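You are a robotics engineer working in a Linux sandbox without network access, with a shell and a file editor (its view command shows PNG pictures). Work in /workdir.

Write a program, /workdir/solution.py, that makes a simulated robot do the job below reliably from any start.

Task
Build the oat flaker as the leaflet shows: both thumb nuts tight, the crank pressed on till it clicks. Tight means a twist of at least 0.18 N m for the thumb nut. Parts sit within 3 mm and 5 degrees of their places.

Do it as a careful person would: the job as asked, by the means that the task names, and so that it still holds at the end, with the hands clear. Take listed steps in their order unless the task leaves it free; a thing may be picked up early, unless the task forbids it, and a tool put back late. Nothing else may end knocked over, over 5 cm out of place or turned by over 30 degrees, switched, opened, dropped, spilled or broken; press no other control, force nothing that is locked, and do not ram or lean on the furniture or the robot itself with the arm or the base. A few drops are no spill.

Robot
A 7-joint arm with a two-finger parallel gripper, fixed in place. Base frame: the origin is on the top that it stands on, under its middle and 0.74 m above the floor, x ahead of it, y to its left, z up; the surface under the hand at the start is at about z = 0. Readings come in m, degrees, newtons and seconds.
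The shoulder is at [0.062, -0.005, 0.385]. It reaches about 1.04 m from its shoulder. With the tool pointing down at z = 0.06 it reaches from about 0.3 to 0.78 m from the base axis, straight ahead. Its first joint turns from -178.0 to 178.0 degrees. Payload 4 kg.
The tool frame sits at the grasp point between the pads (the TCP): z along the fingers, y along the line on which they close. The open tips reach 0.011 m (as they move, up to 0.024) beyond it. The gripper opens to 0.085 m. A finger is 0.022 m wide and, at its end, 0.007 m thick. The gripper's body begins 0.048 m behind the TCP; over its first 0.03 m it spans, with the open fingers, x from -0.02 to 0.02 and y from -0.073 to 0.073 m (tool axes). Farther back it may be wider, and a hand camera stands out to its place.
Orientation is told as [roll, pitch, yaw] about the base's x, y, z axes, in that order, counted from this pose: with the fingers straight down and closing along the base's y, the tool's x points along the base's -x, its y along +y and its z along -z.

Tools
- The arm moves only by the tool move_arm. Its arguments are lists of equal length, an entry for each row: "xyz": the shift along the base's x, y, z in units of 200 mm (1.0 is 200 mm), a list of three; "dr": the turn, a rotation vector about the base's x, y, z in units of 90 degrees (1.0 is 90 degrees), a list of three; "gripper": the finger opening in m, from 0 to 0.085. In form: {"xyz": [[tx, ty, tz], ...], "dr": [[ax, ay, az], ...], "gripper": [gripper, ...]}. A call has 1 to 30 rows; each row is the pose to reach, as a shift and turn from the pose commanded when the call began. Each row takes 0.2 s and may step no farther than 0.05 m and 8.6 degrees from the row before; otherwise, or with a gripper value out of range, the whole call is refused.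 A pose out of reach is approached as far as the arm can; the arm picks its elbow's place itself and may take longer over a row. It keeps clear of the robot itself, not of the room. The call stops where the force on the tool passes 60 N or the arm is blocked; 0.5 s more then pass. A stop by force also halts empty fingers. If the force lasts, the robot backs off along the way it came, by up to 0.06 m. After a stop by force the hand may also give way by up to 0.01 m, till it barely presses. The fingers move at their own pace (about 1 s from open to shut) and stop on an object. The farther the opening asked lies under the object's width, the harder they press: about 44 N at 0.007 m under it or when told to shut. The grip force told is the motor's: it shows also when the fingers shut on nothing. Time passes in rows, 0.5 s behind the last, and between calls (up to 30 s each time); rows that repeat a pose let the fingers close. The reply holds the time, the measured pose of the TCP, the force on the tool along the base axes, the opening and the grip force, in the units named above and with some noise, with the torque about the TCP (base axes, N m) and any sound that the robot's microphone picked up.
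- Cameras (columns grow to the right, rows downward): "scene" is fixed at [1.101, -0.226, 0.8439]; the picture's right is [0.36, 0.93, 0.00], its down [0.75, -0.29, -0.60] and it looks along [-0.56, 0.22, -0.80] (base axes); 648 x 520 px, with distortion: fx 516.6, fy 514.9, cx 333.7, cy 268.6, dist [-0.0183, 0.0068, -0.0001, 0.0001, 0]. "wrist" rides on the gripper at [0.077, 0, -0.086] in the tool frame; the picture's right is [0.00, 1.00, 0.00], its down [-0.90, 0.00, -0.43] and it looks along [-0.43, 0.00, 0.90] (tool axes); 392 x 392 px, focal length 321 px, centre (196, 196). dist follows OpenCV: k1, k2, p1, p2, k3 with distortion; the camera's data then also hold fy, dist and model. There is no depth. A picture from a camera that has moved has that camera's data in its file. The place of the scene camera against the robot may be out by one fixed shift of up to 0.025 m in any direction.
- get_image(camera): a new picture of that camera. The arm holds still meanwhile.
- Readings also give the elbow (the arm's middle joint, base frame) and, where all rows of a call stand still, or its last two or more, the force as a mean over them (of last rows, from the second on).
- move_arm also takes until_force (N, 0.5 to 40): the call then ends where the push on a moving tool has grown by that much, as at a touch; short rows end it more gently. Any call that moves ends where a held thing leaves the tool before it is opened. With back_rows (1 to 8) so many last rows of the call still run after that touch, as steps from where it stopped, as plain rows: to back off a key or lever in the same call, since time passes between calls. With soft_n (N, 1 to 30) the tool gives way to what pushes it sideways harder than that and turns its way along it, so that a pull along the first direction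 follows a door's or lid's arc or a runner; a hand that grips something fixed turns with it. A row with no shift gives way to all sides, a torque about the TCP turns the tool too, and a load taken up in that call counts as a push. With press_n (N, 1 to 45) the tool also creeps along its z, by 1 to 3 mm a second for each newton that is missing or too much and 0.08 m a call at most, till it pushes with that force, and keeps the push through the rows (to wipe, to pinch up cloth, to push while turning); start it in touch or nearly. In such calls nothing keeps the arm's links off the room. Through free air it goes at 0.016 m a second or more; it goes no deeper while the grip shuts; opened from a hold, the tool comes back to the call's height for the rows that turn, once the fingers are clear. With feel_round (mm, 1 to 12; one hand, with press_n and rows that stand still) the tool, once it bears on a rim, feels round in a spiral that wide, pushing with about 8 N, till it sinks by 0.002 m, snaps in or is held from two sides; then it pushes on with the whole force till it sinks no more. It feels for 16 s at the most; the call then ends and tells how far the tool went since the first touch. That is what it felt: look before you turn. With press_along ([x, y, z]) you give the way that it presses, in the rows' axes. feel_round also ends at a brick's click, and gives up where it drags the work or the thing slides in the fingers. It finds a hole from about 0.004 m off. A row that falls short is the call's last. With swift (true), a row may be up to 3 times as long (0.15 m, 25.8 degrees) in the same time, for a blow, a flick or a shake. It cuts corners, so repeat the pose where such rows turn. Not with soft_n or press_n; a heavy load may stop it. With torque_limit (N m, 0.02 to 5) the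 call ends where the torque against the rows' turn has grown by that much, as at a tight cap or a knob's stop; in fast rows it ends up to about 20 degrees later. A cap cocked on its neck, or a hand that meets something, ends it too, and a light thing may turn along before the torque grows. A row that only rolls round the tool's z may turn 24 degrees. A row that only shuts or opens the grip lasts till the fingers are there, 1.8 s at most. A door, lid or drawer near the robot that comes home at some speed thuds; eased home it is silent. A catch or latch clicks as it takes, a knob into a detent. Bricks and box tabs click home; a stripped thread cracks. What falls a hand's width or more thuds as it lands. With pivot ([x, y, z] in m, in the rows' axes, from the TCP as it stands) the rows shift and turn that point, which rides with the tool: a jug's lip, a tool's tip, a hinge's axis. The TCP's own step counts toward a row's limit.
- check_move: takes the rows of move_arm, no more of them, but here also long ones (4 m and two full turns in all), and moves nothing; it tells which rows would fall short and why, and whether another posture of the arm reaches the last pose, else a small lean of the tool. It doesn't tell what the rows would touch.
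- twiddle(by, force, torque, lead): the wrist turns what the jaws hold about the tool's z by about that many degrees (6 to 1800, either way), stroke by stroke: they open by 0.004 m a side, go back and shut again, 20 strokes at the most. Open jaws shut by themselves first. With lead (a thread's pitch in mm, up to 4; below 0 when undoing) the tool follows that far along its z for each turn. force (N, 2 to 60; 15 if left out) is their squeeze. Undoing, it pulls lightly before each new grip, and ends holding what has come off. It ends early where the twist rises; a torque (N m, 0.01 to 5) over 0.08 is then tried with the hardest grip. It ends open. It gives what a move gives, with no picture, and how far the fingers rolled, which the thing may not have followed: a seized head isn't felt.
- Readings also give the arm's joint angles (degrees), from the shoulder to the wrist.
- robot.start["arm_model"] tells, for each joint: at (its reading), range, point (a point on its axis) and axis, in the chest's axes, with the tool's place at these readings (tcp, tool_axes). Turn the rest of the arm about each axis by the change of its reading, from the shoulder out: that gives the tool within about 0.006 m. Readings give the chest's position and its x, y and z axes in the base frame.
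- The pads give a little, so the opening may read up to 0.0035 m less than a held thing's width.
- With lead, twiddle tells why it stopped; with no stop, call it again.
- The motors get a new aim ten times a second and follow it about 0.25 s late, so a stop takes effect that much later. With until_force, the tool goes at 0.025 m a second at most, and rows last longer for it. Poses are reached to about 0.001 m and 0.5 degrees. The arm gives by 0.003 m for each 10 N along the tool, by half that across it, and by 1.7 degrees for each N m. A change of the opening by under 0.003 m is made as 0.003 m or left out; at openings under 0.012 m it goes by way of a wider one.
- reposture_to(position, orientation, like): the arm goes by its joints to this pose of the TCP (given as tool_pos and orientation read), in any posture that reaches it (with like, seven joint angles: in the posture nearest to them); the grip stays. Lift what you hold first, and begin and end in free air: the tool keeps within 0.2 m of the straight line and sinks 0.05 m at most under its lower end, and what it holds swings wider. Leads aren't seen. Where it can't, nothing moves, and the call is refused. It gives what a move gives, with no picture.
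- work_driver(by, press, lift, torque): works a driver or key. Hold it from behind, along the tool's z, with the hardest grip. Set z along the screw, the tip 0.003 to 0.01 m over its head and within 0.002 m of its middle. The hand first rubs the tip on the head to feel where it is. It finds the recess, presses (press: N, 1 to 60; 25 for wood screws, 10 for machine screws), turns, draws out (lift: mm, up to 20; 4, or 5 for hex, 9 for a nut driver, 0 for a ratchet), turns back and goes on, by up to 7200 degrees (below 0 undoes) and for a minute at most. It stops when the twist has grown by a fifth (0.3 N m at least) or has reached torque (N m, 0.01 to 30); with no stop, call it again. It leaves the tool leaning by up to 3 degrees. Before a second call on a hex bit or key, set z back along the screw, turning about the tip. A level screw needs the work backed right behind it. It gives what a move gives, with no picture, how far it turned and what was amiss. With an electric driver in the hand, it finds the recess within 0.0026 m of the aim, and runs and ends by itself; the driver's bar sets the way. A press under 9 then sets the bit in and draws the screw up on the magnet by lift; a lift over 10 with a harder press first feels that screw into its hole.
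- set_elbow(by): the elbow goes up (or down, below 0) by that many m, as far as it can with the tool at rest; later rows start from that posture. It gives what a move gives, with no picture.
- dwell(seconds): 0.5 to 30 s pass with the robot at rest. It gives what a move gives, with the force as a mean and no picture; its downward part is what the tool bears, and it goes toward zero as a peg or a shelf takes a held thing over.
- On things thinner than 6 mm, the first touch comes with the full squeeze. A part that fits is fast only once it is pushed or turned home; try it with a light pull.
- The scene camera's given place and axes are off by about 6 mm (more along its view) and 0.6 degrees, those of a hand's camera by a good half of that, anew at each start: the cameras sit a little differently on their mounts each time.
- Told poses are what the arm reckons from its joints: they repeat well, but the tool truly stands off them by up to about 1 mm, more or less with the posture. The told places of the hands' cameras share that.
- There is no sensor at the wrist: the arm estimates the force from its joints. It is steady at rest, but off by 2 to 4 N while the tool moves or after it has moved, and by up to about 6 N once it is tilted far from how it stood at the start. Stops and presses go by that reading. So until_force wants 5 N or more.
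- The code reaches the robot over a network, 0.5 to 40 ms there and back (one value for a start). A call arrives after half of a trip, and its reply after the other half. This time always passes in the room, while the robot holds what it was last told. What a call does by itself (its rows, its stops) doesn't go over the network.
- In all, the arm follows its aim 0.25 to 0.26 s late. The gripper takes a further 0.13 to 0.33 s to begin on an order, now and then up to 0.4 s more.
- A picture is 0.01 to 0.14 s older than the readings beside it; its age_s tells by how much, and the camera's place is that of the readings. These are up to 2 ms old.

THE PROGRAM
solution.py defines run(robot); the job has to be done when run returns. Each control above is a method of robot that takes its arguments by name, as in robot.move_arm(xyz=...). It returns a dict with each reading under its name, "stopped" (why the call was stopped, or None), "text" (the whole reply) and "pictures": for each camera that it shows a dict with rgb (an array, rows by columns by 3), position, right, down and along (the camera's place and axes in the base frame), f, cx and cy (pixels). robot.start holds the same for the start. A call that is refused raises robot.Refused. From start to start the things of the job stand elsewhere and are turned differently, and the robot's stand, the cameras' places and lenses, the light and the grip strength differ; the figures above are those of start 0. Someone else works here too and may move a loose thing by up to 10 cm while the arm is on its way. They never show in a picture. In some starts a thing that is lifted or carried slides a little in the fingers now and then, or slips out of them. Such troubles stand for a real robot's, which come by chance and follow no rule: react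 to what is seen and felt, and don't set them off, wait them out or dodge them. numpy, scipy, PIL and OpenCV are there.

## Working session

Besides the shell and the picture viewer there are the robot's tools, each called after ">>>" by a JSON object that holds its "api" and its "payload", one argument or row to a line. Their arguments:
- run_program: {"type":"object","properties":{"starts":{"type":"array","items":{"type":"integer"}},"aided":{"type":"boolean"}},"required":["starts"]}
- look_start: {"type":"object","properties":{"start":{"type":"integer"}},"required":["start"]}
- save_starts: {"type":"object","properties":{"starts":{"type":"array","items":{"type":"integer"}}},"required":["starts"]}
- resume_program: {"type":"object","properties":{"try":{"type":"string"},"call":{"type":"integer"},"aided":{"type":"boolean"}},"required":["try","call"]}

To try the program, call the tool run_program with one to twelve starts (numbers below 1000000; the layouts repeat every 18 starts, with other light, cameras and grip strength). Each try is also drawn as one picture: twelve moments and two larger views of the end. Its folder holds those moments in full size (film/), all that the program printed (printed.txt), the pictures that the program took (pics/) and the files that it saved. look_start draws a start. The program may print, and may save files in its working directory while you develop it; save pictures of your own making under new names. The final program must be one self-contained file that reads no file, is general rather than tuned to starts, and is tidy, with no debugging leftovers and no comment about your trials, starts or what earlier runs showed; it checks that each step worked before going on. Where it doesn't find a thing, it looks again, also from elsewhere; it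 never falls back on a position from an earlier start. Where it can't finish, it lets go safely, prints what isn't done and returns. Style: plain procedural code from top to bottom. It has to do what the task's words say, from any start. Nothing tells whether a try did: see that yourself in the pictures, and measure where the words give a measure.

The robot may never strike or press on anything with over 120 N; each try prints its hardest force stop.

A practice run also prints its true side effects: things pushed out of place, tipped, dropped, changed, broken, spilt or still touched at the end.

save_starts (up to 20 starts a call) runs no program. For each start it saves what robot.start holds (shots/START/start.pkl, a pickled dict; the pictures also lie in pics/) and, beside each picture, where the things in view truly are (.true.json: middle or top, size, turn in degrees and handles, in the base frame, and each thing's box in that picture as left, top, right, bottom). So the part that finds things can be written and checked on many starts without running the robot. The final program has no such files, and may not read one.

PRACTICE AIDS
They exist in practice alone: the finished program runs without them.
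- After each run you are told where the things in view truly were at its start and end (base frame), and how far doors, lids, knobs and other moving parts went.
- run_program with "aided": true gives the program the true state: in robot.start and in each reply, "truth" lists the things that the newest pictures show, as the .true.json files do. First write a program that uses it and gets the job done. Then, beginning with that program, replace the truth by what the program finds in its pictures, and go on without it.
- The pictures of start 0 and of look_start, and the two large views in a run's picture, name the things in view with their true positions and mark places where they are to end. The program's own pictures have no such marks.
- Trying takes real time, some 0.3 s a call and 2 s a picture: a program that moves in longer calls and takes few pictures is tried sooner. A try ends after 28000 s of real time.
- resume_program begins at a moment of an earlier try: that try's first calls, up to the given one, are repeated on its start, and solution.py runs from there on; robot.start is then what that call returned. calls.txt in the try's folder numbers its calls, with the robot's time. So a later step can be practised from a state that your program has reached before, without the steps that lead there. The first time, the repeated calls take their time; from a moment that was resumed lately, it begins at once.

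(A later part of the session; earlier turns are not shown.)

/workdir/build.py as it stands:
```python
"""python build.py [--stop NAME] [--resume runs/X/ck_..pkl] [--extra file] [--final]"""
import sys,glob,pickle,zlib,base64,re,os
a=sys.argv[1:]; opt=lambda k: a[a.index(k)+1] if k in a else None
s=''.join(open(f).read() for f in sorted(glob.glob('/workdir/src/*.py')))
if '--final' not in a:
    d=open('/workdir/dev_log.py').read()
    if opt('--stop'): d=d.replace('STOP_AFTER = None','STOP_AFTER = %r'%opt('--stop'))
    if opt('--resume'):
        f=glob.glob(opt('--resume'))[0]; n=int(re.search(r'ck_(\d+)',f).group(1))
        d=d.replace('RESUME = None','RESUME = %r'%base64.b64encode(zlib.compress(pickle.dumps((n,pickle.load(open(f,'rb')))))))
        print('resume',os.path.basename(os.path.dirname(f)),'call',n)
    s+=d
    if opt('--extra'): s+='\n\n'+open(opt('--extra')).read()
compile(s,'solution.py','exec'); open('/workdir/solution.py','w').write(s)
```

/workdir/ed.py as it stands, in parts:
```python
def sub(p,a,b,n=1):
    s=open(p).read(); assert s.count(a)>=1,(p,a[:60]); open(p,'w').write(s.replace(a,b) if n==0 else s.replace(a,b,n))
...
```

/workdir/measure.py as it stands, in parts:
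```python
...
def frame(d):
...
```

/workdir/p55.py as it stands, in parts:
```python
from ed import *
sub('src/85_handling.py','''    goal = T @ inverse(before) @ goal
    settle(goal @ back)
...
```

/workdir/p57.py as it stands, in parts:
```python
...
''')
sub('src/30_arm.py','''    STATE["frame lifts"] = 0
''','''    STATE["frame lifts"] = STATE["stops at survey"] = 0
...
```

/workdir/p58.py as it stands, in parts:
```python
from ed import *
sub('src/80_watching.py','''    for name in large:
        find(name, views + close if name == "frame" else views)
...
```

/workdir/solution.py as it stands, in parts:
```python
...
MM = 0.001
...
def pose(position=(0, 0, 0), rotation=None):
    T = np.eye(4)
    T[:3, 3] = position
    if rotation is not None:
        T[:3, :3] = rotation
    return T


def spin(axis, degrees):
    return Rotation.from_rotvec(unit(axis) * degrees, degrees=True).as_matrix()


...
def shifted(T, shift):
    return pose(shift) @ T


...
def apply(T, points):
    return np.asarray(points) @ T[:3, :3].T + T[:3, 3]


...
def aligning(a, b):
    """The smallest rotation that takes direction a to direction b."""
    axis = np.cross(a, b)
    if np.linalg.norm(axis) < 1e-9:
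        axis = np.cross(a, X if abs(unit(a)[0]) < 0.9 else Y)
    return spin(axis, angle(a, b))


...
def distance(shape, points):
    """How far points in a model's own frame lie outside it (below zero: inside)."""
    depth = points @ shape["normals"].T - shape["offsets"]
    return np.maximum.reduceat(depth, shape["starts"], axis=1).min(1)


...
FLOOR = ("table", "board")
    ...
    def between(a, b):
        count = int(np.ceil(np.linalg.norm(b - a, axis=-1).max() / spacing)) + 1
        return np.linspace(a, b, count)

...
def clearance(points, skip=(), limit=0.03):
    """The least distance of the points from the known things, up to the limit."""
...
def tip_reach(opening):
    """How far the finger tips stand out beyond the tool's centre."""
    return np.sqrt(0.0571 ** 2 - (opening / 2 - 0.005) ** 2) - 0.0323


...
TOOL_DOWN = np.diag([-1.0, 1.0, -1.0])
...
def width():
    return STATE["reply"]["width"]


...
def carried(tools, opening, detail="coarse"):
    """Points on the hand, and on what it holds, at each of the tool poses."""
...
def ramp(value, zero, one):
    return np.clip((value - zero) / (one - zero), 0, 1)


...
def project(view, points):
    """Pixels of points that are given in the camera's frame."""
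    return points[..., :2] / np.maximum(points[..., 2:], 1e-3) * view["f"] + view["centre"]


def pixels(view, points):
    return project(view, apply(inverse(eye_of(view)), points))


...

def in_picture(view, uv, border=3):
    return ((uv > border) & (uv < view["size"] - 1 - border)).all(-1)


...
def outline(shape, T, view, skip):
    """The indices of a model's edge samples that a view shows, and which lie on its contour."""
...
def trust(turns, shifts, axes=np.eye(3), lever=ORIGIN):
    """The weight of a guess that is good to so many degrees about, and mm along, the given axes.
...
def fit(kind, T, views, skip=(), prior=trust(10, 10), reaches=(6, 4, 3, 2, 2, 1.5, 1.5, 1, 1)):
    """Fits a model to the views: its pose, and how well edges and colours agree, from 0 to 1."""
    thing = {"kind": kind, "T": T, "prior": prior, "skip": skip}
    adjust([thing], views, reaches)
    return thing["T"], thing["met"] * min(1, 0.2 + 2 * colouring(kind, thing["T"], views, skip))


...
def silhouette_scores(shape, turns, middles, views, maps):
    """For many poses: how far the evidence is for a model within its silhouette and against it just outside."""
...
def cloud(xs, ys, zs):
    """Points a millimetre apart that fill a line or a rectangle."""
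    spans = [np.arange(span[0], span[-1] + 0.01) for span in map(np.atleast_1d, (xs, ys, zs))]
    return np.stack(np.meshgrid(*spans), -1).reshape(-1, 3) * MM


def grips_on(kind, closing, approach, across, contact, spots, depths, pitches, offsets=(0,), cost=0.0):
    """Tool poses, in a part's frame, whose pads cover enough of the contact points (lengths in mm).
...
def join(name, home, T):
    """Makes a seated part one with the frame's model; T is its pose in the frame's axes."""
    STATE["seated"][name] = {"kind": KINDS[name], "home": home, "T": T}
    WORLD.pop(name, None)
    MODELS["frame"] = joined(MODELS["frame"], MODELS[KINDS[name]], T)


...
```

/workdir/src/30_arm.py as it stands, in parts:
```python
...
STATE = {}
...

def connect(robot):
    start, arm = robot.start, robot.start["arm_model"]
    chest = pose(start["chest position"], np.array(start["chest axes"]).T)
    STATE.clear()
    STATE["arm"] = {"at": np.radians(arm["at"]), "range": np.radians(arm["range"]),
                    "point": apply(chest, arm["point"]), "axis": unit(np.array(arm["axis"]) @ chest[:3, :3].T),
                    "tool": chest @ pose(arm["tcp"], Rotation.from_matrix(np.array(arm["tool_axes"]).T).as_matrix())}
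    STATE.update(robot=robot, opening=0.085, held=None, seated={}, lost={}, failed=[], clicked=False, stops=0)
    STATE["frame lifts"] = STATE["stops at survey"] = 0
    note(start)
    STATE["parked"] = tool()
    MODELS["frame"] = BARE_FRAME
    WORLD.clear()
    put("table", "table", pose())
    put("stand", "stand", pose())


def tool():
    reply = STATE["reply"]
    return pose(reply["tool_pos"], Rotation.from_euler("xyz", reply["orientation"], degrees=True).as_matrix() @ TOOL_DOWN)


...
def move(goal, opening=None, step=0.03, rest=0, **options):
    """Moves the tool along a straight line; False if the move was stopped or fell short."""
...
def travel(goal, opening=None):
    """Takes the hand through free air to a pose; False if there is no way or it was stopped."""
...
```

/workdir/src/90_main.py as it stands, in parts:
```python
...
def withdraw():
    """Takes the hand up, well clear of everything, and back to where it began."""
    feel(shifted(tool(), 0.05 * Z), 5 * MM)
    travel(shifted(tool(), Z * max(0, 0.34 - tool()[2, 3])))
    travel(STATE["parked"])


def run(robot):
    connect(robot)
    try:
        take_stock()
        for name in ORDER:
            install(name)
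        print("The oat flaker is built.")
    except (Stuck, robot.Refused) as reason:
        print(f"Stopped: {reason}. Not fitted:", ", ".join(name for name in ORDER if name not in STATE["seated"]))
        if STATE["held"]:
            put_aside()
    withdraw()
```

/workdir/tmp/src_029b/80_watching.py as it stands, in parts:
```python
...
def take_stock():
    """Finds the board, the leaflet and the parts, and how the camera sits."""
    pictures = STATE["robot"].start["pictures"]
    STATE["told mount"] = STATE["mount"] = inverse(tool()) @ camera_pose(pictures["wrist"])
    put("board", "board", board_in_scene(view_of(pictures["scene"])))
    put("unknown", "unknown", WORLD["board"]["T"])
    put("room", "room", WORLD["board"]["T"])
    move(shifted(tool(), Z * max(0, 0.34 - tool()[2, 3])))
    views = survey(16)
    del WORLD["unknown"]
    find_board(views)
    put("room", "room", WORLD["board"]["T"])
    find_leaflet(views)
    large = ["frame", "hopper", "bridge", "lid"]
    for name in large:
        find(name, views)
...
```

```bash
cd /workdir && python - <<'E'
from ed import *
sub('src/30_arm.py','''    STATE["parked"] = tool()
''','''    STATE["parked"] = up_high(tool())
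''')
sub('src/30_arm.py','''def connect(robot):''','''def up_high(T):
    """A tool pose, raised if need be to where the hand is above everything on the table."""
    return shifted(T, Z * max(0, 0.34 - T[2, 3]))


def connect(robot):''')
sub('src/80_watching.py' if 'take_stock' in open('src/80_watching.py').read() else 'src/85_handling.py','move(shifted(tool(), Z * max(0, 0.34 - tool()[2, 3])))','move(STATE["parked"])')
sub('src/90_main.py','travel(shifted(tool(), Z * max(0, 0.34 - tool()[2, 3])))','travel(up_high(tool()))')
E
python build.py --final && cp solution.py tmp/before_wrap.py && awk 'length>120{print FILENAME":"FNR": "$0}' src/*.py
```

```text
src/10_geometry.py:180:     whole["solids"] = shape["solids"] + [{"corners": apply(T, s["corners"]), "colour": s["colour"]} for s in other["solids"]]
src/20_parts.py:116:             points += [between(edge[:, k], ring.mean(0) + 0 * edge[:, k]).reshape(-1, 3) for k, ring in enumerate((a, b))]
src/30_arm.py:91:     return pose(reply["tool_pos"], Rotation.from_euler("xyz", reply["orientation"], degrees=True).as_matrix() @ TOOL_DOWN)
src/30_arm.py:206:         path = np.concatenate([np.linspace(a, b, int(np.abs(b - a).max() / 0.04) + 3) for a, b in zip(knots, knots[1:])])
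src/30_arm.py:267:         return note(robot.reposture_to(position=goal[:3, 3].tolist(), orientation=angles.tolist(), like=np.degrees(q).tolist()))
src/40_camera.py:86:             "steel": grey * ramp(warm + 0.1 * np.clip(light, 0, 0.3) + 0.06 * fluted, 0.035, 0.095) * ramp(light, -0.9, -0.5),
src/40_camera.py:92:     view["stands out"] = np.float32((1 - maps["board"] * (beyond < 0.012)) * (1 - table) * (on_table | (beyond < -0.007)))
src/40_camera.py:139:         sums = [[cv2.boxFilter(cv2.warpAffine(a, warp, a.shape), -1, size, normalize=False, borderType=cv2.BORDER_CONSTANT)
src/40_camera.py:142:         score = (inner / (inner_seen + 800) - (outer - inner) / (outer_seen - inner_seen + 300)) * np.sqrt(inner_seen + 1)
src/60_search.py:30:                 cv2.fillConvexPoly(free, cv2.convexHull(np.round(project(view, corners)).astype(np.int32)), int(backdrop))
src/60_search.py:124:     quality -= 0.4 * ramp(clearance(apply(T, shape["skin"]), (name, "leaflet", "stand", "room"), 0.015), 9 * MM, 15 * MM)
src/60_search.py:179:     """For each of the poses: which share of the pictures' edges, where any of them shows the model, lies on its outline."""
src/60_search.py:184:             cv2.fillConvexPoly(region, cv2.convexHull(np.round(pixels(view, apply(T, shape["corners"]))).astype(np.int32)), 1)
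src/60_search.py:208:             guesses.append((resting @ pivot @ change @ inverse(pivot), trust((0.3, 0.3, 10), (10, 10, 0.3)), 0.12 * flat))
src/60_search.py:209:     poses, met = zip(*[fit(kind, guess, views, (name,), prior, (3, 2, 2, 1.5, 1.5, 1, 1)) for guess, prior, _ in guesses])
src/60_search.py:288:         return silhouette_scores(shape, poses[:, :3, :3], poses[:, :3, :3] @ shape["middle"] + poses[:, :3, 3], views, maps)
src/60_search.py:293:                        for T in guesses[np.argsort(-scores(guesses))[:5]] for along in (-0.024, -0.012, 0, 0.012, 0.024)])
src/70_grips.py:69:         found = (grips_on(kind, X, -Z, 21.6, cloud(0, 0, (19.5, 30.5)), [(0, 0, 25)], (7, 3), range(0, 61, 15), (0, 4, -4))
src/70_grips.py:74:             found += grips_on(kind, spin(X, roll) @ Z, spin(X, roll) @ Y, 20, cloud((1, 21), 0, 0), [(4, 0, 0), (1, 0, 0)],
src/70_grips.py:105:         if least > 0 and "skin" in shape and distance(hand["whole"], apply(relative, [shape["middle"]]))[0] < shape["radius"]:
src/70_grips.py:135:         costs[open_] += np.where(ok, 0.12 * (q[:, 4] ** 2 + q[:, 6] ** 2) + 3 * (np.abs(q[:, 3] - 1.45) - 0.75).clip(0) ** 2
src/70_grips.py:188:     options = sorted((cost, k, variant) for k, stop in enumerate(stops) for variant, cost in enumerate(stop["costs"][:, grip]))
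src/70_grips.py:291:     return [pose(np.array(place) * MM) for place in places[kind] if all(np.linalg.norm(at - place[:2]) > 5 for at in taken)]
src/80_watching.py:81:     """Finds from close by how a part lies near its noted place, with more pictures while in doubt; gives how well it was seen."""
src/80_watching.py:167:     """Measures the frame's pose anew; False if it isn't near where it was. It keeps its height and tilt unless it has rocked."""
src/85_handling.py:104:     Feeling round may leave the hand astray, so the part is set straight after it, and turned a little if it stays caught."""
src/85_handling.py:134:     """Takes the held part to a pose at the frame. It stays low over the board for as long as it can, lest it fall far."""
src/85_handling.py:153:         if clearance(carried(low, width()), limit=0.016) > 0.015 and clearance(carried(tools, width()), limit=0.015) > 0.014:
src/86_nudging.py:19:     """Lifts the bare frame a little further onto the board if it stands so far over the edge that a push would tip it."""
src/86_nudging.py:28:     while far > 0 and clearance(skin + np.linspace(0.3, 1, 4)[:, None, None] * far * inward, FLOOR + ("frame",)) < 4 * MM:
src/86_nudging.py:34:         G = pose(wall + low * Z, spin(closing, lean) @ np.c_[np.cross(Z, closing), closing, -Z]) @ pose(-tip_reach(thick) * Z)
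src/86_nudging.py:86:     touches = np.array([tips_at(top, spin(heading(a), tilt) @ spin(Z, a + yaw) @ TOOL_DOWN) for tilt in (0, 15, 25, 35, 45, 55)
src/86_nudging.py:88:     touches = [touch for touch in touches[postures(touches)[1]] if hand_clearance(shifted(touch, 4 * MM * Z), 0) > 1.5 * MM]
src/87_fastening.py:10:     """Turns the nut between the fingers; gives how far they rolled with it, and whether the twist rose to the torque."""
src/87_fastening.py:23:     return pose(apply(frame, home[:3, 3] + (height + 3 * MM + tip_reach(0.0254)) * Z), aligning(R[:, 2], -frame[:3, 2]) @ R)
src/87_fastening.py:27:     """Runs the nut that is between the fingers, so high on its stud, down and tightens it; False if it didn't get tight.
```

```bash
cd /workdir && cat > wrap.py <<'E'
import glob
def brk(start, at, indent=None):
    """break the line that contains `start` before `at`; continuation aligned to the innermost open bracket"""
    for p in sorted(glob.glob('src/*.py')):
        L=open(p).read().split('\n')
        for i,l in enumerate(L):
            if start in l and len(l)>120:
                k=l.rindex(at); st=[]
                for j,c in enumerate(l[:k]):
                    if c in '([{': st.append(j)
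                    elif c in ')]}' and st: st.pop()
                ind=indent if indent is not None else st[-1]+1
                L[i:i+1]=[l[:k].rstrip(),' '*ind+l[k:]]
                open(p,'w').write('\n'.join(L)); return
    raise SystemExit(start)
def rep(a,b):
    for p in sorted(glob.glob('src/*.py')):
        s=open(p).read()
        if a in s: open(p,'w').write(s.replace(a,b,1)); return
    raise SystemExit(a)
brk('whole["solids"] = shape','for s in other')
brk('points += [between(edge[:, k]','for k, ring')
rep('''    return pose(reply["tool_pos"], Rotation.from_euler("xyz", reply["orientation"], degrees=True).as_matrix() @ TOOL_DOWN)''',
'''    turned = Rotation.from_euler("xyz", reply["orientation"], degrees=True).as_matrix()
    return pose(reply["tool_pos"], turned @ TOOL_DOWN)''')
brk('path = np.concatenate([np.linspace','for a, b in zip')
brk('robot.reposture_to(position','like=np')
brk('"steel": grey * ramp','* ramp(light, -0.9',12)
brk('view["stands out"] = np','* (on_table')
brk('sums = [[cv2.boxFilter','borderType')
rep('''        score = (inner / (inner_seen + 800) - (outer - inner) / (outer_seen - inner_seen + 300)) * np.sqrt(inner_seen + 1)''',
'''        contrast = inner / (inner_seen + 800) - (outer - inner) / (outer_seen - inner_seen + 300)
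        score = contrast * np.sqrt(inner_seen + 1)''')
rep('''                cv2.fillConvexPoly(free, cv2.convexHull(np.round(project(view, corners)).astype(np.int32)), int(backdrop))''',
'''                paint(free, project(view, corners), int(backdrop))''')
rep('''            cv2.fillConvexPoly(region, cv2.convexHull(np.round(pixels(view, apply(T, shape["corners"]))).astype(np.int32)), 1)''',
'''            paint(region, pixels(view, apply(T, shape["corners"])), 1)''')
rep('''def in_picture(view''','''def paint(image, uv, value):
    """Fills the convex outline of some pixels."""
    cv2.fillConvexPoly(image, cv2.convexHull(np.round(uv).astype(np.int32)), value)


def in_picture(view''')
rep('''    quality -= 0.4 * ramp(clearance(apply(T, shape["skin"]), (name, "leaflet", "stand", "room"), 0.015), 9 * MM, 15 * MM)''',
'''    afloat = clearance(apply(T, shape["skin"]), (name, "leaflet", "stand", "room"), 0.015)
    quality -= 0.4 * ramp(afloat, 9 * MM, 15 * MM)''')
rep('''For each of the poses: which share of the pictures' edges, where any of them shows the model, lies on its outline.''',
'''For each pose: which share of the pictures' edges, where any pose shows the model, lies on its outline.''')
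brk('guesses.append((resting @','trust((0.3')
brk('poses, met = zip(*[fit(kind, guess','for guess, prior')
rep('''        return silhouette_scores(shape, poses[:, :3, :3], poses[:, :3, :3] @ shape["middle"] + poses[:, :3, 3], views, maps)''',
'''        turns = poses[:, :3, :3]
        return silhouette_scores(shape, turns, turns @ shape["middle"] + poses[:, :3, 3], views, maps)''')
brk('for T in guesses[np.argsort','for along in',23)
brk('found = (grips_on(kind, X, -Z, 21.6','range(0, 61')
rep('''cloud((1, 21), 0, 0), [(4, 0, 0), (1, 0, 0)],
                              (6, 3.5),''','''cloud((1, 21), 0, 0),
                              [(4, 0, 0), (1, 0, 0)], (6, 3.5),''')
rep('''        if least > 0 and "skin" in shape and distance(hand["whole"], apply(relative, [shape["middle"]]))[0] < shape["radius"]:''',
'''        if (least > 0 and "skin" in shape
                and distance(hand["whole"], apply(relative, [shape["middle"]]))[0] < shape["radius"]):''')
rep('''        costs[open_] += np.where(ok, 0.12 * (q[:, 4] ** 2 + q[:, 6] ** 2) + 3 * (np.abs(q[:, 3] - 1.45) - 0.75).clip(0) ** 2
                                 + 2 * q[:, 2] ** 2, np.inf)''',
'''        strain = 0.12 * (q[:, 4] ** 2 + q[:, 6] ** 2) + 3 * (np.abs(q[:, 3] - 1.45) - 0.75).clip(0) ** 2
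        costs[open_] += np.where(ok, strain + 2 * q[:, 2] ** 2, np.inf)''')
brk('options = sorted((cost, k','for variant, cost')
brk('return [pose(np.array(place)','if all(')
rep('''"""Finds from close by how a part lies near its noted place, with more pictures while in doubt; gives how well it was seen."""''',
'''"""Finds from close by how a part lies near its noted place; gives how well it was seen.

    It takes more pictures for as long as there is doubt."""''')
rep('''near where it was. It keeps its height and tilt unless it has rocked."""''','''near where it was.

    It keeps its height and tilt unless it has rocked."""''')
rep('''so the part is set straight after it, and turned a little if it stays caught."""''','''so the part is set straight after it,
    and turned a little if it stays caught."""''')
rep('''Takes the held part to a pose at the frame. It stays low over the board for as long as it can, lest it fall far.''',
'''Takes the held part to a pose at the frame, low over the board for as long as it can, lest it fall far.''')
rep('''        if clearance(carried(low, width()), limit=0.016) > 0.015 and clearance(carried(tools, width()), limit=0.015) > 0.014:''',
'''        if (clearance(carried(low, width()), limit=0.016) > 0.015
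                and clearance(carried(tools, width()), limit=0.015) > 0.014):''')
rep('''Lifts the bare frame a little further onto the board if it stands so far over the edge that a push would tip it.''',
'''Lifts the bare frame a little further onto the board if it overhangs so far that a push would tip it.''')
rep('''    while far > 0 and clearance(skin + np.linspace(0.3, 1, 4)[:, None, None] * far * inward, FLOOR + ("frame",)) < 4 * MM:''',
'''    shares = np.linspace(0.3, 1, 4)[:, None, None]
    while far > 0 and clearance(skin + shares * far * inward, FLOOR + ("frame",)) < 4 * MM:''')
rep('''        G = pose(wall + low * Z, spin(closing, lean) @ np.c_[np.cross(Z, closing), closing, -Z]) @ pose(-tip_reach(thick) * Z)''',
'''        R = spin(closing, lean) @ np.c_[np.cross(Z, closing), closing, -Z]
        G = pose(wall + low * Z, R) @ pose(-tip_reach(thick) * Z)''')
rep('''TOOL_DOWN) for tilt in (0, 15, 25, 35, 45, 55)
                        for a in range(0, 360, 15) for yaw''','''TOOL_DOWN)
                        for tilt in (0, 15, 25, 35, 45, 55) for a in range(0, 360, 15)
                        for yaw''')
brk('touches = [touch for touch','if hand_clearance')
rep('''Turns the nut between the fingers; gives how far they rolled with it, and whether the twist rose to the torque.''',
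'''Turns the nut between the fingers; gives how far they rolled with it, and whether the torque was reached.''')
brk('return pose(apply(frame, home[:3, 3] + (height','aligning(R')
rep('''Runs the nut that is between the fingers, so high on its stud, down and tightens it; False if it didn't get tight.''',
'''Screws down the nut that is between the fingers, so high on its stud; False if it didn't get tight.''')
rep('''near where it was.''','''near where it was.''')
E
python wrap.py && python build.py --final && awk 'length>120{print FILENAME":"FNR": "$0}' src/*.py; python - <<'E'
import ast,difflib
def norm(p):
    t=ast.parse(open(p).read())
    for n in ast.walk(t):
        if isinstance(n,ast.FunctionDef) and ast.get_docstring(n): n.body=n.body[1:]
    return ast.unparse(t).split('\n')
print('\n'.join(l for l in difflib.unified_diff(norm('tmp/before_wrap.py'),norm('solution.py'),n=0,lineterm='') if not l.startswith('@@')))
E
python -c "import solution"
```

```text
--- 
+++ 
-    return pose(reply['tool_pos'], Rotation.from_euler('xyz', reply['orientation'], degrees=True).as_matrix() @ TOOL_DOWN)
+    turned = Rotation.from_euler('xyz', reply['orientation'], degrees=True).as_matrix()
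+    return pose(reply['tool_pos'], turned @ TOOL_DOWN)
+def paint(image, uv, value):
+    cv2.fillConvexPoly(image, cv2.convexHull(np.round(uv).astype(np.int32)), value)
+
-        score = (inner / (inner_seen + 800) - (outer - inner) / (outer_seen - inner_seen + 300)) * np.sqrt(inner_seen + 1)
+        contrast = inner / (inner_seen + 800) - (outer - inner) / (outer_seen - inner_seen + 300)
+        score = contrast * np.sqrt(inner_seen + 1)
-                cv2.fillConvexPoly(free, cv2.convexHull(np.round(project(view, corners)).astype(np.int32)), int(backdrop))
+                paint(free, project(view, corners), int(backdrop))
-    quality -= 0.4 * ramp(clearance(apply(T, shape['skin']), (name, 'leaflet', 'stand', 'room'), 0.015), 9 * MM, 15 * MM)
+    afloat = clearance(apply(T, shape['skin']), (name, 'leaflet', 'stand', 'room'), 0.015)
+    quality -= 0.4 * ramp(afloat, 9 * MM, 15 * MM)
-            cv2.fillConvexPoly(region, cv2.convexHull(np.round(pixels(view, apply(T, shape['corners']))).astype(np.int32)), 1)
+            paint(region, pixels(view, apply(T, shape['corners'])), 1)
-        return silhouette_scores(shape, poses[:, :3, :3], poses[:, :3, :3] @ shape['middle'] + poses[:, :3, 3], views, maps)
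+        turns = poses[:, :3, :3]
+        return silhouette_scores(shape, turns, turns @ shape['middle'] + poses[:, :3, 3], views, maps)
-        costs[open_] += np.where(ok, 0.12 * (q[:, 4] ** 2 + q[:, 6] ** 2) + 3 * (np.abs(q[:, 3] - 1.45) - 0.75).clip(0) ** 2 + 2 * q[:, 2] ** 2, np.inf)
+        strain = 0.12 * (q[:, 4] ** 2 + q[:, 6] ** 2) + 3 * (np.abs(q[:, 3] - 1.45) - 0.75).clip(0) ** 2
+        costs[open_] += np.where(ok, strain + 2 * q[:, 2] ** 2, np.inf)
-    while far > 0 and clearance(skin + np.linspace(0.3, 1, 4)[:, None, None] * far * inward, FLOOR + ('frame',)) < 4 * MM:
+    shares = np.linspace(0.3, 1, 4)[:, None, None]
+    while far > 0 and clearance(skin + shares * far * inward, FLOOR + ('frame',)) < 4 * MM:
-        G = pose(wall + low * Z, spin(closing, lean) @ np.c_[np.cross(Z, closing), closing, -Z]) @ pose(-tip_reach(thick) * Z)
+        R = spin(closing, lean) @ np.c_[np.cross(Z, closing), closing, -Z]
+        G = pose(wall + low * Z, R) @ pose(-tip_reach(thick) * Z)
```

```bash
cd /workdir && cp -r src tmp/src_030 && cp solution.py tmp/final_030.py && grep -c 'dev_log\|truth\|pickle' solution.py
```

```text
0
```

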